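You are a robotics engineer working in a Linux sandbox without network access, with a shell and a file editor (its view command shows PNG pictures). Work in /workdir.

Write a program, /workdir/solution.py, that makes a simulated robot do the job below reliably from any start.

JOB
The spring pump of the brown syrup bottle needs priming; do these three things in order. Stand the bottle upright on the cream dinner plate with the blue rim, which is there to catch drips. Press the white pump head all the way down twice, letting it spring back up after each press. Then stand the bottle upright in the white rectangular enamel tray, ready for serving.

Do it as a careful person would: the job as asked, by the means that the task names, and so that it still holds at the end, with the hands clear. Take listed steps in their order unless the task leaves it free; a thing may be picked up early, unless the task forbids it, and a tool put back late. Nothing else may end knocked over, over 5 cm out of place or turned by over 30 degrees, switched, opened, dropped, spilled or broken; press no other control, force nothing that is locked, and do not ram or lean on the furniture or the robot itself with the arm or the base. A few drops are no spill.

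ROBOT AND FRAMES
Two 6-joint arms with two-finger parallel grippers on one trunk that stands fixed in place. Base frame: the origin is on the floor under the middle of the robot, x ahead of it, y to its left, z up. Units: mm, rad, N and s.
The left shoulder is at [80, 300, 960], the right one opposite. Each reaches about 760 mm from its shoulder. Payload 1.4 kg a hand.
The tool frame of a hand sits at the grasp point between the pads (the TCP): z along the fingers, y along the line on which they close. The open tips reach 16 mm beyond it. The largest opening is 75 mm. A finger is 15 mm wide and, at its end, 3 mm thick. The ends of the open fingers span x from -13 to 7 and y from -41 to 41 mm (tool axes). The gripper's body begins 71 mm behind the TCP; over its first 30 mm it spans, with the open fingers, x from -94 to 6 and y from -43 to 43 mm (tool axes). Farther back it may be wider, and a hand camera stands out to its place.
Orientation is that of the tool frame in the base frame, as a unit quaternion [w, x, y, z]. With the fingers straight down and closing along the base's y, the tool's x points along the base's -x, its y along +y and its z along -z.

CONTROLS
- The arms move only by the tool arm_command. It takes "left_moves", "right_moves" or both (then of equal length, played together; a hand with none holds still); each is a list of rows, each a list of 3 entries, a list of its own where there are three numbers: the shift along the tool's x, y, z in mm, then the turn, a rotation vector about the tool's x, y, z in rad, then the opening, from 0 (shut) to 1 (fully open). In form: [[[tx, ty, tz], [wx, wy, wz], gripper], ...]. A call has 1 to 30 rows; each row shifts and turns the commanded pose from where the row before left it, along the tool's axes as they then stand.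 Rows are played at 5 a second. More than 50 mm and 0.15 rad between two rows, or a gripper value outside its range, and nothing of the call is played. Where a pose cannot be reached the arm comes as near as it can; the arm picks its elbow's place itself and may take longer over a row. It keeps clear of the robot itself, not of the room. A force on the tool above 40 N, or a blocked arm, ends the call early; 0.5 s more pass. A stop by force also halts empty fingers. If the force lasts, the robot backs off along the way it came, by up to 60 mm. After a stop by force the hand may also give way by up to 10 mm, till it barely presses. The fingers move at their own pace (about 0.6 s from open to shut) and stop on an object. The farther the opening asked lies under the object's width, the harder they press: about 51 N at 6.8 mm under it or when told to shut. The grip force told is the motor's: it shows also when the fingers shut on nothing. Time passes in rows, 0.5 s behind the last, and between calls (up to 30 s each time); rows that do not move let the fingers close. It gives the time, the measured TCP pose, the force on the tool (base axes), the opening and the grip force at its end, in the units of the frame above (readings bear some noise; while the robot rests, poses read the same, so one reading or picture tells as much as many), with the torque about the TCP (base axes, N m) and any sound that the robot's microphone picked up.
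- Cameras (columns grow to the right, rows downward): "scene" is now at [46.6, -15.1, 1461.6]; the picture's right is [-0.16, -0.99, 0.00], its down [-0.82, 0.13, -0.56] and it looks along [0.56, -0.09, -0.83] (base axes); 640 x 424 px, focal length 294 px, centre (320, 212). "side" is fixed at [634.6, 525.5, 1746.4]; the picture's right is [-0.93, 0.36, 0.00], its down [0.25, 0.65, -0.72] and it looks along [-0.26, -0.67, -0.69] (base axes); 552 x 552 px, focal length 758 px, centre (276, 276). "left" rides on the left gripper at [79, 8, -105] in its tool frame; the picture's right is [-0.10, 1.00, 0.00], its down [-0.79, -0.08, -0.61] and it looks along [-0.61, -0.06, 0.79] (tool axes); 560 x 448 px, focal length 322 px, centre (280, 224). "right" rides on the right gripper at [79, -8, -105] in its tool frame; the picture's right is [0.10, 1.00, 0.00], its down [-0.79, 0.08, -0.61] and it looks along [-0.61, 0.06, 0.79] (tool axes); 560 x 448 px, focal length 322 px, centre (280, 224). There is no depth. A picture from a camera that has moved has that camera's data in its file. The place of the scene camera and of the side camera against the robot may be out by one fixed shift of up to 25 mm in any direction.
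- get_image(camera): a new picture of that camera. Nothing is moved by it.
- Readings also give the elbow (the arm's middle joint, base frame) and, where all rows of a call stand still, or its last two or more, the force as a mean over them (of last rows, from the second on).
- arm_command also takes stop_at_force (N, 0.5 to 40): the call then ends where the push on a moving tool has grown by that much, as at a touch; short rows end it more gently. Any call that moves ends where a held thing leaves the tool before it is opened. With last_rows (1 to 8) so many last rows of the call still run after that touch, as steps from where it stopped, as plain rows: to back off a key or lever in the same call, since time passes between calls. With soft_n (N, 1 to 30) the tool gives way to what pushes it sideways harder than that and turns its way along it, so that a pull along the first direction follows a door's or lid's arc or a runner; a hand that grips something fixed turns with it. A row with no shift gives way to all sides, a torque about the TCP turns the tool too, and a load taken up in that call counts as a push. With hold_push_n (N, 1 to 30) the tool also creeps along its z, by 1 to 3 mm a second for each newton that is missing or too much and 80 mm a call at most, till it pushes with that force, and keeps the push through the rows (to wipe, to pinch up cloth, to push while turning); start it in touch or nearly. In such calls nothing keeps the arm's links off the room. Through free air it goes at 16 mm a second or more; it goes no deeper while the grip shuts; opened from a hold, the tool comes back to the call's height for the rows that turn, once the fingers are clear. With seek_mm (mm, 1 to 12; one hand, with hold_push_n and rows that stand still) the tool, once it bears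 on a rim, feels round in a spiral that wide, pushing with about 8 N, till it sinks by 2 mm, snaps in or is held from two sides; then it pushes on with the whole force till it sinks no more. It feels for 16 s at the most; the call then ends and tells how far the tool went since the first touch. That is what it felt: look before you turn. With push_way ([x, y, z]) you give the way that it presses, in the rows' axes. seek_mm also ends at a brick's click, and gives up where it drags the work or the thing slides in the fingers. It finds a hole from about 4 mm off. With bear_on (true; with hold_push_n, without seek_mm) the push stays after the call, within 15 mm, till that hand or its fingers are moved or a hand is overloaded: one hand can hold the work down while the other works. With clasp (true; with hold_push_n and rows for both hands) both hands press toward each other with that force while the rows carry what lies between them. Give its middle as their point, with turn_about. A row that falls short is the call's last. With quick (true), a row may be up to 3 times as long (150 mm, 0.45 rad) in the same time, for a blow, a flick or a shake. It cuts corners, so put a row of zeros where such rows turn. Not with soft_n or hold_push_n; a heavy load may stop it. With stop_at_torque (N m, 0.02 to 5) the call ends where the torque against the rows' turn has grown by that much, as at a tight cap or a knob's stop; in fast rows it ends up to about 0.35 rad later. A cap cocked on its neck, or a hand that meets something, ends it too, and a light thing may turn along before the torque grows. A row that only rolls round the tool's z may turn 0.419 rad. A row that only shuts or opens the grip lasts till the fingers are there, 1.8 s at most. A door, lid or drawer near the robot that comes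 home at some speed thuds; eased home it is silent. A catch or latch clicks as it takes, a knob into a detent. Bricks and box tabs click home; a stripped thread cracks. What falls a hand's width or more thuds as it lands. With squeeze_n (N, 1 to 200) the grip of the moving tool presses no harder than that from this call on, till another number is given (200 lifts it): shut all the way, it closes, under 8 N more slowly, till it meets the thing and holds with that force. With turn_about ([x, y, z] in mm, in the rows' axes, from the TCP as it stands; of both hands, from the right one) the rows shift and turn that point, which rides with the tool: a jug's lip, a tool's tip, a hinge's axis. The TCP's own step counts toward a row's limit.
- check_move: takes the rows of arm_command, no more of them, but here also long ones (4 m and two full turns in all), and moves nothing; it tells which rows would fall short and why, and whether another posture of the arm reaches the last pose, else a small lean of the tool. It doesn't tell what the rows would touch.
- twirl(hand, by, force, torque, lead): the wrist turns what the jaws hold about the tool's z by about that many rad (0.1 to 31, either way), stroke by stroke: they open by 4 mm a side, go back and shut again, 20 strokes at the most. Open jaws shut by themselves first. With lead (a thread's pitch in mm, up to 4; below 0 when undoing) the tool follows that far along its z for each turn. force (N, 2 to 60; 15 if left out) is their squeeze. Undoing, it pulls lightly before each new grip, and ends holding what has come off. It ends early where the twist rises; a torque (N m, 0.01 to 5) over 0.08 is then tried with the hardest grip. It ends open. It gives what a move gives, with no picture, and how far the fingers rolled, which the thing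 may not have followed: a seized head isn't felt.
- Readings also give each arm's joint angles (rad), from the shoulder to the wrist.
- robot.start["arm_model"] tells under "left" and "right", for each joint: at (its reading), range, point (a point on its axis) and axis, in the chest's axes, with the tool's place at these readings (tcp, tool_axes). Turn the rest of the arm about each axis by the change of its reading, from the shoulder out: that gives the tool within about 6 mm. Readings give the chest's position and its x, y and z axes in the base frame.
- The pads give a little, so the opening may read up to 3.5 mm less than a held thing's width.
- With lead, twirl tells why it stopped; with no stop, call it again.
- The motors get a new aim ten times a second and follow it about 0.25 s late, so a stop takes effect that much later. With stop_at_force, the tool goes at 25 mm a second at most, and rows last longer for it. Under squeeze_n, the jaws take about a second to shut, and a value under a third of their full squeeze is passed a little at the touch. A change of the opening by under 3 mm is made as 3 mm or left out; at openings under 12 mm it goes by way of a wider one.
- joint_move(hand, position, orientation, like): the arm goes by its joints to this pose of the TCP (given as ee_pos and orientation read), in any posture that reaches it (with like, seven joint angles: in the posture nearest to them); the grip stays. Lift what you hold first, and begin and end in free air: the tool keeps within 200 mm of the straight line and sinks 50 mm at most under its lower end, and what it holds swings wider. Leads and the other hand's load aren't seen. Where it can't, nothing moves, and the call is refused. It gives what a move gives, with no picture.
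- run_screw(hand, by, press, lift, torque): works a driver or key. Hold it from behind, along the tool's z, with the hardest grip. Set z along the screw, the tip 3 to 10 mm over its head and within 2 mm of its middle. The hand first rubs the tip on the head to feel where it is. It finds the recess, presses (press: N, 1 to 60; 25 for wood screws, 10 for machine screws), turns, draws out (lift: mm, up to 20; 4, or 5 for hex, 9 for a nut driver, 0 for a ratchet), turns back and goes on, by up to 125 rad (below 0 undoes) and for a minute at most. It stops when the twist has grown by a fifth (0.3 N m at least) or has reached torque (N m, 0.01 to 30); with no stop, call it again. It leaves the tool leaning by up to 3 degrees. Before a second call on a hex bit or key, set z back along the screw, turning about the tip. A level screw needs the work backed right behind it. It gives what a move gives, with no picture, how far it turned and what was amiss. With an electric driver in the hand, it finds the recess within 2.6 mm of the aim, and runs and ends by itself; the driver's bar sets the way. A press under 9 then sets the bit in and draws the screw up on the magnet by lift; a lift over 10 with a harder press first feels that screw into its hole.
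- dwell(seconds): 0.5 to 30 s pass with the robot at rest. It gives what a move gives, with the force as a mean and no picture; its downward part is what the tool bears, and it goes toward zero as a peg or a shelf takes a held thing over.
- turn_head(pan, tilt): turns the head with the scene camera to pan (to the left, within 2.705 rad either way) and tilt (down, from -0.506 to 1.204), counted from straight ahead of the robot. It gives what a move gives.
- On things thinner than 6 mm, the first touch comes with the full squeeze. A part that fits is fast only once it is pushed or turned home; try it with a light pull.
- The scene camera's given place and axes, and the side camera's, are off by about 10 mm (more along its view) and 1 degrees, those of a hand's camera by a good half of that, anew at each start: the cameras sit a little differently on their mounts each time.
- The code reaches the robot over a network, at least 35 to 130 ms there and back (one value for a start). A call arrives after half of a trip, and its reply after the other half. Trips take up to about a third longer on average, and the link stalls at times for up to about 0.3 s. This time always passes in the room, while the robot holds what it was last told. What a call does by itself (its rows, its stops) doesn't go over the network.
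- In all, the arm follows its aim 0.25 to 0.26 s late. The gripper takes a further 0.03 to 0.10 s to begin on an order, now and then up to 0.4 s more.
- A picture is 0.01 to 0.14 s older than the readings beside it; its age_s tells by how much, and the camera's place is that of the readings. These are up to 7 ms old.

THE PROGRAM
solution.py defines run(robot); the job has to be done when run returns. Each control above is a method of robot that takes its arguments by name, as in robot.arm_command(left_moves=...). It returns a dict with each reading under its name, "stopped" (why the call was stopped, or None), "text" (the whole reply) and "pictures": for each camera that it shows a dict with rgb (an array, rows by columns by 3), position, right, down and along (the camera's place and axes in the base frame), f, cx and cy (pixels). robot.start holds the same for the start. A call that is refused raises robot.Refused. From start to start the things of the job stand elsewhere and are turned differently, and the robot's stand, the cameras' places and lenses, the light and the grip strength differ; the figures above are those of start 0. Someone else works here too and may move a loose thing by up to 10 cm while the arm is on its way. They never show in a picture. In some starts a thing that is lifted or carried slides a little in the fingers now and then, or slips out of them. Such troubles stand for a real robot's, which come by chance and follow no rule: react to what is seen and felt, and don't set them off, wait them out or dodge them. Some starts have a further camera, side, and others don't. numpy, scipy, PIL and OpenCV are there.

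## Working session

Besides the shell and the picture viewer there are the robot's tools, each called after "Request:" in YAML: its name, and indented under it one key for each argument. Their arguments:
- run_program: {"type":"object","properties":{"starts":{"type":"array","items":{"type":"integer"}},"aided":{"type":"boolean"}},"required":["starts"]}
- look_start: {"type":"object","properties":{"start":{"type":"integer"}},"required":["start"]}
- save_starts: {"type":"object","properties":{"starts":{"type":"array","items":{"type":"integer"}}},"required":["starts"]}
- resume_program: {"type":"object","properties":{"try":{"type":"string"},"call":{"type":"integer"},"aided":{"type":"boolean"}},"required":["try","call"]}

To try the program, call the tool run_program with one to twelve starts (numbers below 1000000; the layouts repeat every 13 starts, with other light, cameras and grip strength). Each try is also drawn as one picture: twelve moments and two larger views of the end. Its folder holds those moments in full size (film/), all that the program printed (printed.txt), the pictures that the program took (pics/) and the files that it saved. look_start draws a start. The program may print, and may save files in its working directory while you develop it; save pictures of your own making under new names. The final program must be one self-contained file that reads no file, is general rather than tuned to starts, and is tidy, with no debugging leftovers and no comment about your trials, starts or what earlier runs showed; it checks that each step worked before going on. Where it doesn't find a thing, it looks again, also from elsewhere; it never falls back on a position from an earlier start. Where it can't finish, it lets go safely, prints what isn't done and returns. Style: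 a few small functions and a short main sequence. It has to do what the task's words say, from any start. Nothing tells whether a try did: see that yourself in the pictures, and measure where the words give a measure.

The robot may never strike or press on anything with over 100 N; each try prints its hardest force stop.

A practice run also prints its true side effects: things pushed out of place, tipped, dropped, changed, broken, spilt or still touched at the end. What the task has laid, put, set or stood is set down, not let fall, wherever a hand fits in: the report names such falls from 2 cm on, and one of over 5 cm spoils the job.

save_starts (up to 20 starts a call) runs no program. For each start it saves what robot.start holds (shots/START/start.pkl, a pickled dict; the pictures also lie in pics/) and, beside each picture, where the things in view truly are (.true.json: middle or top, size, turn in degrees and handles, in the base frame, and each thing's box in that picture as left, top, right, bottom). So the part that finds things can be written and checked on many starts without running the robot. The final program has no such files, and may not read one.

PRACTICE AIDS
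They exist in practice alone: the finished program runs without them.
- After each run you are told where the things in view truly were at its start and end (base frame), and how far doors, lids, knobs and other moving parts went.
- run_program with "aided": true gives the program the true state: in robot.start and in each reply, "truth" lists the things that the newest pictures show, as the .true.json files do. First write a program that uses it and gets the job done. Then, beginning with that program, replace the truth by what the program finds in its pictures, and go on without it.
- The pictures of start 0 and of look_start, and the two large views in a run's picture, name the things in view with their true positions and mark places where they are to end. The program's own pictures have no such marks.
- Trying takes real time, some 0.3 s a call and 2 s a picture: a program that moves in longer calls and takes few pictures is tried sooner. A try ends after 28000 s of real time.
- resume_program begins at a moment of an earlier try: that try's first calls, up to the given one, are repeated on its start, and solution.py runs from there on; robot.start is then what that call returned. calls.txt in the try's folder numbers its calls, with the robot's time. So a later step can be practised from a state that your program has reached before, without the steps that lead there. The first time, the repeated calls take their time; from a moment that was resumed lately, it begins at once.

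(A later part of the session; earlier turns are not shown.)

```bash
cd /workdir && awk '$1>=296 && $1<=318' runs/016_start1/log.txt | cut -c1-260 | grep -v "^SURVEY"; echo; echo START2; awk '/press plan/{c++} c==1' runs/016_start2/log.txt | cut -c1-230 | head -60
```

```text
    296 l t 244.5 p [ 563.4 -106.7 1064.1] az -40 pi 14 err [ -2.7   0.7 -12.9] load 0.6 w 34.4   | true [553.0, -105.0, 977.0] tilt 0 yaw 38.0 pump -0.0
    297 l t 245.2 p [ 563.4 -106.7 1065.2] az -40 pi 14 err [ -3.2   1.  -13.3] load 1.5 w 34.4   | true [552.0, -105.0, 977.0] tilt 0 yaw 38.0 pump -0.0
    298 l t 246.0 p [ 563.4 -106.7 1065.9] az -40 pi 14 err [ -3.    1.  -13.5] load 2.4 w 34.4   | true [552.0, -105.0, 977.0] tilt 0 yaw 38.0 pump -0.0
    299 l t 246.8 p [ 563.4 -106.7 1066.4] az -40 pi 14 err [ -2.6   1.1 -13.4] load 3.3 w 34.4   | true [552.0, -105.0, 977.0] tilt 0 yaw 38.0 pump -0.0
    300 l t 247.5 p [ 563.4 -106.7 1067. ] az -40 pi 14 err [ -3.2   0.5 -13.3] load 4.2 w 34.4   | true [552.0, -105.0, 977.0] tilt 0 yaw 38.0 pump -0.0
    301 l t 248.3 p [ 563.4 -106.7 1067.7] az -40 pi 14 err [ -2.4   0.9 -13.1] load 5.1 w 34.4   | true [553.0, -105.0, 978.0] tilt 0 yaw 38.0 pump -0.0
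    302 l t 249.0 p [ 563.4 -106.7 1068.6] az -40 pi 14 err [-0.6 -0.1 -7.2] load 6.0 w 34.4   | true [556.0, -107.0, 984.0] tilt 1 yaw 38.0 pump -0.0
    303 l t 249.8 p [ 563.4 -106.7 1075.4] az -40 pi 14 err [ 0.8 -3.  -0.8] load 6.5 w 34.4   | true [560.0, -110.0, 997.0] tilt 3 yaw 38.0 pump -0.0
    304 l t 250.6 p [ 563.4 -106.7 1088.6] az -40 pi 14 err [ 3.3 -2.6 -1.4] load 6.5 w 34.4   | true [561.0, -111.0, 1010.0] tilt 3 yaw 38.0 pump -0.0
    305 l t 251.4 p [ 563.4 -106.7 1101.2] az -40 pi 14 err [ 3.9 -3.   0.1] load 6.6 w 34.4   | true [563.0, -112.0, 1024.0] tilt 3 yaw 38.0 pump -0.0
    306 l t 252.2 p [ 563.4 -106.7 1105. ] az -40 pi 14 err [ 2.8 -4.  -0.6] load 6.6 w 34.4   | true [562.0, -112.0, 1027.0] tilt 3 yaw 38.0 pump -0.0
    307 l t 253.0 p [ 559.8  -78.2 1105. ] az -37 pi 14 err [ 3.8 -5.9 -0.1] load 6.6 w 34.4   | true [559.0, -86.0, 1027.0] tilt 3 yaw 40.0 pump -0.0
    308 l t 254.3 p [ 556.2  -49.7 1105. ] az -34 pi 14 err [ 1.5 -4.7 80.3] load 6.6 w 0.0 stopped (left hand): the held thing left the tool; the commanded pose is now the measured one  | true [557.0, -63.0, 978.0] tilt 1 yaw 42.0 pump -0.0
    309 l t 255.3 p [ 557.7  -54.4 1185.3] az -34 pi 14 err [-1.5  0.8  4.2] load 0.0 w 0.0   | true [555.0, -62.0, 977.0] tilt 0 yaw 44.0 pump -0.0
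    310 l t 256.8 p [ 557.7  -54.4 1185.3] az -34 pi 14 err [-1.4  1.4  4.1] load 0.0 w 56.3   | true [555.0, -62.0, 977.0] tilt 0 yaw 44.0 pump -0.0
    311 l t 258.2 p [ 557.7  -54.4 1185.3] az -34 pi 14 err [-1.6  1.2  4.2] load 0.0 w 75.0   | true [555.0, -62.0, 977.0] tilt 0 yaw 44.0 pump -0.0
    312 l t 259.1 p [ 524.5  -32.  1189.3] az -34 pi 14 err [ 2.8 -0.6 -5.1] load 0.0 w 75.0   | true [555.0, -62.0, 977.0] tilt 0 yaw 44.0 pump -0.0
    313 l t 260.0 p [ 491.4   -9.7 1193.3] az -34 pi 14 err [ 2.3 -0.7 -1.3] load 0.0 w 75.0   | true [555.0, -62.0, 977.0] tilt 0 yaw 44.0 pump -0.0
    314 l t 260.8 p [ 458.2   12.7 1197.3] az -34 pi 14 err [ 2.4 -0.   0.9] load 0.0 w 75.0   | true [555.0, -62.0, 977.0] tilt 0 yaw 44.0 pump -0.0
    315 l t 261.7 p [ 458.2   12.7 1242.3] az -34 pi 14 err [-1.3  1.6  2.4] load 0.0 w 75.0   | true [555.0, -62.0, 977.0] tilt 0 yaw 44.0 pump -0.0
    316 l t 262.7 p [ 458.2   12.7 1287.3] az -34 pi 14 err [-0.9  1.7  1.8] load 0.0 w 75.0   | true [555.0, -62.0, 977.0] tilt 0 yaw 44.0 pump -0.0
    317 l t 263.9 p [ 330.  300. 1310.] az 0 pi 10 err [0.2 0.7 5.7] load 0.0 w 75.0   | true [555.0, -62.0, 977.0] tilt 0 yaw 44.0 pump -0.0

START2
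  press plan cost 1.0 right [30. 50.]
    187 r t 175.4 p [ 470.9 -324.3 1142.1] az 50 pi 30 err [ 0.4  0.3 -4.8] load 0.0 w 74.8   | true [588.0, -176.0, 982.0] tilt 0 yaw 78.0 pump -0.0
    188 r t 176.3 p [ 470.9 -324.3 1097.1] az 50 pi 30 err [ 1.8 -1.1 -3.5] load 0.0 w 74.8   | true [588.0, -176.0, 982.0] tilt 0 yaw 78.0 pump -0.0
    189 r t 177.2 p [ 470.9 -324.3 1052.1] az 50 pi 30 err [ 1.4 -1.9 -3.2] load 0.0 w 74.8   | true [588.0, -176.0, 982.0] tilt 0 yaw 78.0 pump -0.0
  sight 190 [184.8   2.6 -10.3] jump [-5.   0.3 -3.8] lean [ 5.5 -0.1] sunk -0.0 sup 0.64 (first 0.64) | true [588.0, -176.0, 982.0] tilt 0 yaw 78.0 pump -0.0
  held [0. 0. 0.] score 1.85
  offset [  9.2  -4.6 -13.4]
    192 r t 180.7 p [ 470.9 -324.3 1052.1] az 50 pi 30 err [ 1.  -0.5 -3.6] load 0.0 w 0.0   | true [588.0, -176.0, 982.0] tilt 0 yaw 78.0 pump -0.0
    193 r t 181.6 p [ 489.8 -300.7 1065.2] az 50 pi 30 err [-1.2 -0.7  1.1] load 0.0 w 0.0   | true [588.0, -176.0, 982.0] tilt 0 yaw 78.0 pump -0.0
    194 r t 182.4 p [ 508.8 -277.1 1078.4] az 50 pi 30 err [-2.4  0.1  1.1] load 0.0 w 0.0   | true [588.0, -176.0, 982.0] tilt 0 yaw 78.0 pump -0.0
    195 r t 183.2 p [ 527.7 -253.6 1091.5] az 50 pi 30 err [-2.9 -0.   0.6] load 0.0 w 0.0   | true [588.0, -176.0, 982.0] tilt 0 yaw 78.0 pump -0.0
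    196 r t 184.1 p [ 546.7 -230.  1104.7] az 50 pi 30 err [-1.6 -0.1  3. ] load 0.0 w 0.0   | true [588.0, -176.0, 982.0] tilt 0 yaw 78.0 pump -0.0
  sight 197 [ 67.1   2.4 -54.7] jump [-0.6  3.1 10.4] lean [-0.4  3. ] sunk -0.0 sup 0.62 (first 0.32) | true [588.0, -176.0, 982.0] tilt 0 yaw 78.0 pump -0.0
    198 r t 185.7 p [ 564.5 -206.9 1108.8] az 50 pi 30 err [-1.8 -0.4  2.5] load 0.0 w 0.0   | true [588.0, -176.0, 982.0] tilt 0 yaw 78.0 pump -0.0
    199 r t 186.6 p [ 582.3 -183.8 1112.9] az 50 pi 30 err [-1.  -0.7  3.6] load 0.0 w 0.0   | true [588.0, -176.0, 982.0] tilt 0 yaw 78.0 pump -0.0
  sight 200 [  7.7   3.1 -61.7] jump [-3.5 -0.3  0.3] lean [-1.4  2.9] sunk -0.0 sup 0.56 (first 0.56) | true [588.0, -176.0, 982.0] tilt 0 yaw 78.0 pump -0.0
    201 r t 187.6 p [ 582.3 -183.8 1098.5] az 50 pi 30 err [ 4.3 -0.4 11.8] load -0.4 w 0.0   | true [588.0, -176.0, 982.0] tilt 0 yaw 78.0 pump -0.0
    202 r t 188.5 p [ 582.3 -183.8 1092.3] az 50 pi 30 err [ 5.4 -0.1 16.7] load -1.9 w 0.0   | true [588.0, -176.0, 982.0] tilt 0 yaw 78.0 pump -0.0
    203 r t 189.2 p [ 582.3 -183.8 1091. ] az 50 pi 30 err [ 5.7 -0.7 16.5] load -3.9 w 0.0   | true [588.0, -176.0, 982.0] tilt 0 yaw 78.0 pump 0.3
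  sight 204 [ 22.8   6.7 -59.5] jump [18.3  1.5 -7.7] lean [1.6 4. ] sunk 5.5 sup 0.57 (first 0.53) | true [588.0, -176.0, 982.0] tilt 0 yaw 78.0 pump 0.3
    205 r t 190.8 p [ 582.3 -183.8 1089.5] az 50 pi 30 err [ 4.1 -1.3 14.8] load -5.9 w 0.0   | true [588.0, -176.0, 982.0] tilt 0 yaw 78.0 pump 2.6
  sight 206 [ 12.5   6.7 -53.9] jump [-13.3  -1.4   2.6] lean [-0.8  6. ] sunk -0.7 sup 0.58 (first 0.54) | true [588.0, -176.0, 982.0] tilt 0 yaw 78.0 pump 2.6
    207 r t 192.4 p [ 582.3 -183.8 1086.3] az 50 pi 30 err [ 2.3 -0.9 14.1] load -7.7 w 0.0   | true [588.0, -176.0, 982.0] tilt 0 yaw 78.0 pump 5.2
  sight 208 [ 12.6   5.8 -51.1] jump [-0.7  0.8 -1.1] lean [-0.7  6.5] sunk 2.3 sup 0.62 (first 0.62) | true [588.0, -176.0, 982.0] tilt 0 yaw 78.0 pump 5.1
    209 r t 193.4 p [ 582.3 -183.8 1082.4] az 50 pi 30 err [ 2.2 -1.4 15.2] load -9.4 w 0.0   | true [588.0, -176.0, 982.0] tilt 0 yaw 78.0 pump 7.0
  sight 210 [ 10.    5.6 -49.1] jump [-2.5 -0.2 -0.7] lean [-0.6  6.1] sunk 4.6 sup 0.64 (first 0.64) | true [588.0, -176.0, 982.0] tilt 0 yaw 78.0 pump 7.3
    211 r t 194.4 p [ 582.3 -183.8 1079.6] az 50 pi 30 err [ 1.4 -1.9 14.7] load -11.2 w 0.0   | true [588.0, -176.0, 982.0] tilt 0 yaw 78.0 pump 9.6
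  sight 212 [ 10.8   4.9 -46.4] jump [ 0.4 -0.3 -0.7] lean [-0.3  5.5] sunk 7.2 sup 0.64 (first 0.64) | true [588.0, -176.0, 982.0] tilt 0 yaw 78.0 pump 9.6
    213 r t 195.3 p [ 582.3 -183.8 1076.3] az 50 pi 30 err [ 1.3 -1.8 15.1] load -13.0 w 0.0   | true [588.0, -176.0, 982.0] tilt 0 yaw 78.0 pump 11.6
  sight 214 [ 14.7   5.6 -44.3] jump [ 4.2  0.7 -1.3] lean [-0.6  5.9] sunk 8.9 sup 0.64 (first 0.64) | true [588.0, -176.0, 982.0] tilt 0 yaw 78.0 pump 11.8
    215 r t 196.4 p [ 582.3 -183.8 1073.4] az 50 pi 30 err [-0.6 -1.9 13.4] load -14.8 w 0.0   | true [588.0, -176.0, 982.0] tilt 0 yaw 78.0 pump 13.4
  sight 216 [ 11.7   4.3 -42.8] jump [-3.5 -0.  -2.4] lean [-0.3  4.8] sunk 10.7 sup 0.64 (first 0.64) | true [588.0, -176.0, 982.0] tilt 0 yaw 78.0 pump 13.4
    217 r t 197.3 p [ 582.3 -183.8 1068.8] az 50 pi 30 err [-0.2 -2.9 14.6] load -16.5 w 0.0   | true [588.0, -176.0, 982.0] tilt 0 yaw 78.0 pump 16.0
  sight 218 [ 13.3   4.7 -40.2] jump [ 1.3 -0.1 -0.9] lean [-0.2  5.1] sunk 13.2 sup 0.65 (first 0.65) | true [588.0, -176.0, 982.0] tilt 0 yaw 78.0 pump 16.0
    219 r t 198.3 p [ 582.3 -183.8 1065.4] az 50 pi 30 err [-1.  -3.1 14.9] load -18.2 w 0.0   | true [588.0, -176.0, 982.0] tilt 0 yaw 78.0 pump 16.0
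  sight 220 [ 15.4   4.3 -40. ] jump [ 1.  -0.1 -3.4] lean [0.  5.5] sunk 13.1 sup 0.63 (first 0.63) | true [588.0, -176.0, 982.0] tilt 0 yaw 78.0 pump 16.0
    221 r t 199.3 p [ 582.3 -183.8 1062.3] az 50 pi 30 err [-0.4 -3.8 14.3] load -20.0 w 0.0   | true [588.0, -176.0, 982.0] tilt 0 yaw 78.0 pump 16.0
  sight 222 [ 16.7   4.3 -39.8] jump [ 0.5 -0.7 -3.6] lean [0.2 6.2] sunk 13.1 sup 0.63 (first 0.63) | true [588.0, -176.0, 982.0] tilt 0 yaw 78.0 pump 16.0
    223 r t 200.3 p [ 582.3 -183.8 1058.6] az 50 pi 30 err [-0.2 -3.5 17.2] load -21.8 w 0.0   | true [588.0, -176.0, 982.0] tilt 0 yaw 78.0 pump 16.0
  sight 224 [ 13.7   4.6 -39.9] jump [-2.4  0.3 -0.7] lean [0.2 5.7] sunk 13.5 sup 0.64 (first 0.64) | true [588.0, -176.0, 982.0] tilt 0 yaw 78.0 pump 16.0
    225 r t 201.2 p [ 582.3 -183.8 1057.8] az 50 pi 30 err [ 0.3 -4.6 17.1] load -23.8 w 0.0   | true [588.0, -176.0, 982.0] tilt 0 yaw 78.0 pump 16.0
  sight 226 [ 15.3   5.2 -39.8] jump [ 1.4 -0.  -0.9] lean [0.4 5.7] sunk 13.3 sup 0.65 (first 0.65) | true [588.0, -176.0, 982.0] tilt 0 yaw 78.0 pump 16.0
    227 r t 202.6 p [ 582.3 -183.8 1056.9] az 50 pi 30 err [10.3 -1.4 48.6] load -25.9 w 0.0 stopped (right hand): the arm was blocked (hand on something outside); the commanded pose is now the measured one  | true [588.0, -176.0,
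    228 r t 203.6 p [ 592.6 -185.2 1105.5] az 50 pi 30 err [-0.2  0.4  4.6] load 0.0 w 0.0   | true [588.0, -176.0, 982.0] tilt 0 yaw 78.0 pump -0.0
    229 r t 205.2 p [ 592.6 -185.2 1105.5] az 50 pi 30 err [-0.9 -0.1  4. ] load 0.0 w 56.4   | true [588.0, -176.0, 982.0] tilt 0 yaw 78.0 pump -0.0
    230 r t 206.5 p [ 592.6 -185.2 1105.5] az 50 pi 30 err [-0.9  0.   4.1] load 0.0 w 74.5   | true [588.0, -176.0, 982.0] tilt 0 yaw 78.0 pump -0.0
    231 r t 207.4 p [ 566.9 -215.8 1109.5] az 50 pi 30 err [ 3.6 -0.4 -5.1] load 0.0 w 74.5   | true [588.0, -176.0, 982.0] tilt 0 yaw 78.0 pump -0.0
    232 r t 208.3 p [ 541.2 -246.5 1113.5] az 50 pi 30 err [ 3.9 -0.7 -3.1] load 0.0 w 74.5   | true [588.0, -176.0, 982.0] tilt 0 yaw 78.0 pump -0.0
    233 r t 209.1 p [ 515.5 -277.1 1117.5] az 50 pi 30 err [ 3.8 -1.2 -2.7] load 0.0 w 74.5   | true [588.0, -176.0, 982.0] tilt 0 yaw 78.0 pump -0.0
    234 r t 210.1 p [ 515.5 -277.1 1162.5] az 50 pi 30 err [-1.8  0.   2.3] load 0.0 w 74.5   | true [588.0, -176.0, 982.0] tilt 0 yaw 78.0 pump -0.0
    235 r t 211.4 p [ 330. -300. 1310.] az 0 pi 10 err [-2.1  0.   4. ] load 0.0 w 74.5   | true [588.0, -176.0, 982.0] tilt 0 yaw 78.0 pump -0.0
SETBACK the right arm was stopped (stopped (right hand): the arm was blocked (hand on something outside); the commanded pose is now the measured one)
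  bottle [ 585. -180.  900.] score 3.63 sup 0.81 lean [0.  0.1]
  dish plate [ 590.3 -175.7] k 1.000 yaw 0 sup 0.71 q 0.97
  dish tray [486.1 442.9] k 1.016 yaw 96 sup 0.65 q 1.11
SURVEY 236 foot [ 580.1 -178.4  905. ] spout -10 plate [ 590.3 -175.7  905. ] tray [486.1 442.9 907. ] rel plate [-10.2  -2.6] rel tray [  94.  -621.2]
   true rel plate [-18.   0.] rel tray [  94. -613.] | true [588.0, -176.0, 982.0] tilt 0 yaw 78.0 pump -0.0
```

```bash
cd /workdir && awk '/press plan/{c++} c==1' runs/016_start3/log.txt | cut -c1-230 | head -62; for i in 0 1 3 4 5; do echo == $i; grep -E "^    [0-9]" runs/016_start$i/log.txt | awk '{for(i=1;i<=NF;i++) if($i=="load") l=$(i+1); if (l<-2) printf "%s:%s ", l, $NF} END{print ""}'; done
```

```text
  press plan cost 1.0 right [ 25. -40.]
    82 r t 74.6 p [ 431.1 -165.3 1158. ] az -40 pi 25 err [-0.2  0.6 -1.7] load 0.0 w 74.7   | true [585.0, -293.0, 982.0] tilt 0 yaw 163.0 pump -0.0
    83 r t 75.6 p [ 431.1 -165.3 1113. ] az -40 pi 25 err [ 1.6  2.1 -2. ] load 0.0 w 74.7   | true [585.0, -293.0, 982.0] tilt 0 yaw 163.0 pump -0.0
    84 r t 76.6 p [ 431.1 -165.3 1068. ] az -40 pi 25 err [ 0.9  1.7 -2.6] load 0.0 w 74.7   | true [585.0, -293.0, 982.0] tilt 0 yaw 163.0 pump -0.0
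  sight 85 [203.3  -1.4 -17.1] jump [ 11.6   0.6 -11.4] lean [0.1 0.1] sunk -0.0 sup 0.64 (first 0.64) | true [585.0, -293.0, 982.0] tilt 0 yaw 163.0 pump -0.0
  held [130.  70.   0.] score 0.76
  offset [27.  13.1 -3.7]
    87 r t 80.2 p [ 431.1 -165.3 1068. ] az -40 pi 25 err [ 0.4  0.7 -4. ] load 0.0 w 0.0   | true [585.0, -293.0, 982.0] tilt 0 yaw 163.0 pump -0.0
    88 r t 81.1 p [ 457.3 -187.9 1079.2] az -40 pi 25 err [-0.7 -0.  -6.5] load 0.0 w 0.0   | true [585.0, -293.0, 982.0] tilt 0 yaw 163.0 pump -0.0
    89 r t 82.0 p [ 483.6 -210.4 1090.4] az -40 pi 25 err [-2.6 -0.7 -2. ] load 0.0 w 0.0   | true [585.0, -293.0, 982.0] tilt 0 yaw 163.0 pump -0.0
    90 r t 82.9 p [ 509.9 -232.9 1101.6] az -40 pi 25 err [-3.5 -0.8  0.2] load 0.0 w 0.0   | true [585.0, -293.0, 982.0] tilt 0 yaw 163.0 pump -0.0
    91 r t 83.8 p [ 536.1 -255.4 1112.8] az -40 pi 25 err [-3.6 -0.3  0.8] load 0.0 w 0.0   | true [585.0, -293.0, 982.0] tilt 0 yaw 163.0 pump -0.0
  sight 92 [ 65.9   6.1 -59.2] jump [-4.3  1.6  5.5] lean [-0.9  1.6] sunk -0.0 sup 0.58 (first 0.58) | true [585.0, -293.0, 982.0] tilt 0 yaw 163.0 pump -0.0
    93 r t 84.9 p [ 559.5 -271.  1114.1] az -40 pi 25 err [-3.8 -0.2 -0. ] load 0.0 w 0.0   | true [585.0, -293.0, 982.0] tilt 0 yaw 163.0 pump -0.0
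    94 r t 85.8 p [ 582.9 -286.6 1115.5] az -40 pi 25 err [-3.2  0.4  0.7] load 0.0 w 0.0   | true [585.0, -293.0, 982.0] tilt 0 yaw 163.0 pump -0.0
  sight 95 [ 11.1  -1.8 -61.2] jump [ 0.1 -2.8  0.1] lean [-1.5  0. ] sunk -0.0 sup 0.46 (first 0.46) | true [585.0, -293.0, 982.0] tilt 0 yaw 163.0 pump -0.0
    96 r t 87.5 p [ 582.9 -286.6 1098.2] az -40 pi 25 err [ 4.   0.9 11.7] load -0.1 w 0.0   | true [585.0, -293.0, 982.0] tilt 0 yaw 163.0 pump -0.0
    97 r t 88.4 p [ 582.9 -286.6 1091.9] az -40 pi 25 err [ 4.6  1.4 16.9] load -1.5 w 0.0   | true [585.0, -293.0, 982.0] tilt 0 yaw 163.0 pump -0.0
    98 r t 89.2 p [ 582.9 -286.6 1090.8] az -40 pi 25 err [ 3.3  1.  15.3] load -3.5 w 0.0   | true [585.0, -293.0, 982.0] tilt 0 yaw 163.0 pump 1.8
  sight 99 [  6.7  -6.8 -52.9] jump [-0.2 -0.  -2.1] lean [-1.5  0.5] sunk 1.8 sup 0.55 (first 0.55) | true [585.0, -293.0, 982.0] tilt 0 yaw 163.0 pump 1.8
    100 r t 90.3 p [ 582.9 -286.6 1088.1] az -40 pi 25 err [ 1.2  0.2 13.6] load -5.3 w 0.0   | true [585.0, -293.0, 982.0] tilt 0 yaw 163.0 pump 5.0
  sight 101 [ 12.3  -5.3 -50.4] jump [ 1.4  1.  -2.4] lean [-0.7  3.4] sunk 3.3 sup 0.54 (first 0.54) | true [585.0, -293.0, 982.0] tilt 0 yaw 163.0 pump 4.9
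    102 r t 92.0 p [ 582.9 -286.6 1083.7] az -40 pi 25 err [ 1.2  0.6 14.6] load -6.9 w 0.0   | true [585.0, -293.0, 982.0] tilt 0 yaw 163.0 pump 7.8
  sight 103 [ 12.   -5.2 -47.2] jump [-0.5 -0.5 -0.5] lean [-0.8  3.9] sunk 6.4 sup 0.53 (first 0.53) | true [585.0, -293.0, 982.0] tilt 0 yaw 163.0 pump 8.0
    104 r t 93.7 p [ 582.9 -286.6 1080.3] az -40 pi 25 err [-0.2  0.2 13. ] load -8.6 w 0.0   | true [585.0, -293.0, 982.0] tilt 0 yaw 163.0 pump 11.1
  sight 105 [ 12.7  -3.8 -44.1] jump [ 0.1 -0.4 -1.6] lean [-1.5  4.1] sunk 9.5 sup 0.56 (first 0.56) | true [585.0, -293.0, 982.0] tilt 0 yaw 163.0 pump 11.1
    106 r t 94.8 p [ 582.9 -286.6 1075.3] az -40 pi 25 err [-0.6  0.1 14.9] load -10.2 w 0.0   | true [585.0, -293.0, 982.0] tilt 0 yaw 163.0 pump 13.5
  sight 107 [ 12.5  -3.1 -41.8] jump [-0.2 -0.  -1.1] lean [-1.5  4.3] sunk 11.8 sup 0.55 (first 0.55) | true [585.0, -293.0, 982.0] tilt 0 yaw 163.0 pump 13.5
    108 r t 95.9 p [ 582.9 -286.6 1072.2] az -40 pi 25 err [-3.3 -1.8 14.8] load -11.9 w 0.0   | true [585.0, -293.0, 982.0] tilt 0 yaw 163.0 pump 15.8
  sight 109 [ 13.4  -1.1 -39.2] jump [ 0.  -0.4 -0.7] lean [-1.5  4.1] sunk 14.2 sup 0.56 (first 0.56) | true [585.0, -293.0, 982.0] tilt 0 yaw 163.0 pump 15.9
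    110 r t 97.0 p [ 582.9 -286.6 1069. ] az -40 pi 25 err [-4.3 -1.7 15.1] load -13.7 w 0.0   | true [585.0, -293.0, 982.0] tilt 0 yaw 163.0 pump 16.0
  sight 111 [ 12.5  -1.2 -39.2] jump [-0.8 -0.8 -2.5] lean [-1.8  3.8] sunk 14.4 sup 0.57 (first 0.57) | true [585.0, -293.0, 982.0] tilt 0 yaw 163.0 pump 16.0
    112 r t 98.2 p [ 582.9 -286.6 1066.1] az -40 pi 25 err [-5.2 -2.4 16.8] load -15.5 w 0.0   | true [585.0, -293.0, 982.0] tilt 0 yaw 163.0 pump 16.0
  sight 113 [ 13.2  -0.6 -39.2] jump [ 0.  -0.5 -1.4] lean [-1.9  3.7] sunk 14.2 sup 0.57 (first 0.57) | true [585.0, -293.0, 982.0] tilt 0 yaw 163.0 pump 16.0
    114 r t 99.3 p [ 582.9 -286.6 1064.9] az -40 pi 25 err [-5.7 -2.4 14.1] load -17.5 w 0.0   | true [585.0, -293.0, 982.0] tilt 0 yaw 163.0 pump 16.0
  sight 115 [ 14.1   0.6 -39.1] jump [ 0.7  0.5 -4. ] lean [-2.2  3.5] sunk 14.2 sup 0.59 (first 0.59) | true [585.0, -293.0, 982.0] tilt 0 yaw 163.0 pump 16.0
    116 r t 100.4 p [ 582.9 -286.6 1061. ] az -40 pi 25 err [-6.5 -3.  15.4] load -19.1 w 0.0   | true [585.0, -293.0, 982.0] tilt 0 yaw 163.0 pump 16.0
  sight 117 [ 16.    1.4 -39.2] jump [ 1.5 -0.2 -2.2] lean [-2.3  3.4] sunk 13.9 sup 0.59 (first 0.59) | true [585.0, -293.0, 982.0] tilt 0 yaw 163.0 pump 16.0
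    118 r t 101.5 p [ 582.9 -286.6 1058.4] az -40 pi 25 err [-6.9 -2.8 17.3] load -20.9 w 0.0   | true [585.0, -293.0, 982.0] tilt 0 yaw 163.0 pump 16.0
  sight 119 [ 15.6   1.7 -39.1] jump [-0.9 -0.2 -0.8] lean [-2.6  3.6] sunk 14.0 sup 0.60 (first 0.60) | true [585.0, -293.0, 982.0] tilt 0 yaw 163.0 pump 16.0
    120 r t 102.6 p [ 582.9 -286.6 1057.7] az -40 pi 25 err [-7.1 -2.6 17.1] load -23.0 w 0.0   | true [585.0, -293.0, 982.0] tilt 0 yaw 163.0 pump 16.0
  sight 121 [ 15.9   1.8 -38.9] jump [-0.3 -0.1 -0.8] lean [-2.9  3.9] sunk 14.1 sup 0.59 (first 0.59) | true [585.0, -293.0, 982.0] tilt 0 yaw 163.0 pump 16.0
    122 r t 103.7 p [ 582.9 -286.6 1056.8] az -40 pi 25 err [-8.1 -3.2 17.4] load -25.0 w 0.0   | true [585.0, -293.0, 982.0] tilt 0 yaw 163.0 pump 16.0
  sight 123 [ -7.9   0.4 -65.1] jump [-19.5   1.1   6.1] lean [-2.5  6.1] sunk 23.6 sup 0.45 (first 0.45) | true [585.0, -293.0, 982.0] tilt 0 yaw 163.0 pump 2.8
    124 r t 106.6 p [ 582.9 -286.6 1056.2] az -40 pi 25 err [-3.2 -6.8 49.5] load -27.1 w 0.0 stopped (right hand): the arm was blocked (hand on something outside); the commanded pose is now the measured one  | true [585.0, -293.0
    125 r t 107.5 p [ 579.7 -293.4 1105.7] az -40 pi 25 err [-0.4  0.9  3.5] load 0.0 w 0.0   | true [585.0, -293.0, 982.0] tilt 0 yaw 163.0 pump -0.0
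    126 r t 109.2 p [ 579.7 -293.4 1105.7] az -40 pi 25 err [-0.3  0.6  3.1] load 0.0 w 56.3   | true [585.0, -293.0, 982.0] tilt 0 yaw 163.0 pump -0.0
    127 r t 110.6 p [ 579.7 -293.4 1105.7] az -40 pi 25 err [-0.3  0.6  3.1] load 0.0 w 75.1   | true [585.0, -293.0, 982.0] tilt 0 yaw 163.0 pump -0.0
    128 r t 111.5 p [ 549.1 -267.7 1109.7] az -40 pi 25 err [ 4.6 -0.2 -1.2] load 0.0 w 75.1   | true [585.0, -288.0, 982.0] tilt 0 yaw 172.0 pump -0.0
    129 r t 112.4 p [ 518.4 -242.  1113.7] az -40 pi 25 err [ 3.9  1.8 -1.6] load 0.0 w 75.1   | true [585.0, -288.0, 982.0] tilt 0 yaw 172.0 pump -0.0
    130 r t 113.2 p [ 487.8 -216.3 1117.7] az -40 pi 25 err [ 3.3  1.5 -4.9] load 0.0 w 75.1   | true [585.0, -288.0, 982.0] tilt 0 yaw 172.0 pump -0.0
    131 r t 114.3 p [ 487.8 -216.3 1162.7] az -40 pi 25 err [-1.2 -0.9  1. ] load 0.0 w 75.1   | true [585.0, -288.0, 982.0] tilt 0 yaw 172.0 pump -0.0
    132 r t 115.4 p [ 487.8 -216.3 1207.7] az -40 pi 25 err [-0.2 -0.5  1.2] load 0.0 w 75.1   | true [585.0, -288.0, 982.0] tilt 0 yaw 172.0 pump -0.0
    133 r t 116.9 p [ 330. -300. 1310.] az 0 pi 10 err [-2.5  1.3  2.8] load 0.0 w 75.1   | true [585.0, -288.0, 982.0] tilt 0 yaw 172.0 pump -0.0
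SETBACK the right arm was stopped (stopped (right hand): the arm was blocked (hand on something outside); the commanded pose is now the measured one)
  bottle [ 565. -308.  900.] score 3.04 sup 0.71 lean [0.1 0.5]
  dish plate [ 568.1 -290.7] k 0.992 yaw -0 sup 0.81 q 1.12
  dish tray [436.7 293.3] k 1.017 yaw 107 sup 0.72 q 1.16
SURVEY 134 foot [ 559.3 -305.6  905. ] spout 80 plate [ 568.1 -290.7  905. ] tray [436.7 293.3 907. ] rel plate [ -8.9 -14.9] rel tray [ 122.6 -598.9]
   true rel plate [-15. -10.] rel tray [ 112. -593.] | true [585.0, -288.0, 982.0] tilt 0 yaw 172.0 pump -0.0
== 0
-3.2:0.0 -5.7:2.2 -8.0:5.1 -10.0:7.3 -12.3:10.4 -14.4:12.8 -16.4:14.6 -18.2:16.0 -20.4:16.0 -23.0:16.0 -18.4:15.4 -13.8:11.9 -9.2:4.9 -4.6:0.0 -4.5:1.1 -6.9:3.6 -9.1:6.2 -11.2:9.2 -13.3:11.3 -15.5:13.4 -17.5:15.6 -19.1:16.0 -21.6:16.0 -24.1:16.0 -19.3:16.0 -14.5:11.4 -9.6:5.7 -4.8:-0.0 
== 1
-3.3:1.2 -5.4:3.2 -7.5:7.3 -9.2:9.4 -11.2:12.3 -13.2:14.7 -15.1:16.0 -17.0:16.0 -19.2:16.0 -21.1:16.0 -16.8:16.0 -12.6:13.1 -8.4:7.4 -4.2:0.9 -2.5:0.0 -4.8:2.6 -6.7:5.3 -8.7:8.3 -10.6:11.4 -12.5:14.0 -14.4:16.0 -16.2:16.0 -18.4:16.0 -13.8:15.1 -9.2:8.2 -4.6:1.3 
== 3
-3.5:1.8 -5.3:5.0 -6.9:7.8 -8.6:11.1 -10.2:13.5 -11.9:15.8 -13.7:16.0 -15.5:16.0 -17.5:16.0 -19.1:16.0 -20.9:16.0 -23.0:16.0 -25.0:16.0 -27.1:1.9 -3.3:0.9 -5.3:4.2 -6.9:6.3 -8.6:8.8 -10.2:11.9 -11.9:15.3 -13.5:16.0 -15.2:16.0 -17.1:16.0 -12.8:15.2 -8.5:9.2 -4.3:2.7 -3.5:1.7 -5.3:3.5 -7.1:7.2 -8.6:10.2 -10.2:12.9 -11.9:15.4 -13.6:16.0 -15.4:16.0 -11.6:13.3 -7.7:6.7 -3.9:1.2 
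== 4
-2.3:0.3 -5.5:3.3 -8.2:7.9 -10.7:10.6 -13.3:14.5 -15.8:16.0 -17.9:16.0 -21.0:16.0 -16.8:15.5 -12.6:11.8 -8.4:5.9 -4.2:-0.0 -2.1:0.8 -5.2:4.2 -7.8:7.4 -10.5:10.4 -13.1:14.6 -15.6:16.0 -17.8:16.0 -20.7:16.0 -16.6:15.8 -12.4:12.3 -8.3:6.1 -4.1:0.2 
== 5
-4.3:0.5 -6.9:3.2 -9.3:5.9 -11.5:9.3 -13.7:11.9 -15.9:13.9 -18.1:16.0 -20.0:16.0 -22.7:16.0 -18.2:15.0 -13.6:11.5 -9.1:5.7 -4.5:-0.0 -4.5:1.6 -7.0:4.2 -9.4:6.5 -11.7:9.3 -14.1:11.8 -16.4:14.5 -18.4:16.0 -20.4:16.0 -23.1:16.0 -18.5:15.7 -13.9:11.7 -9.2:5.0 -4.6:-0.0 
```

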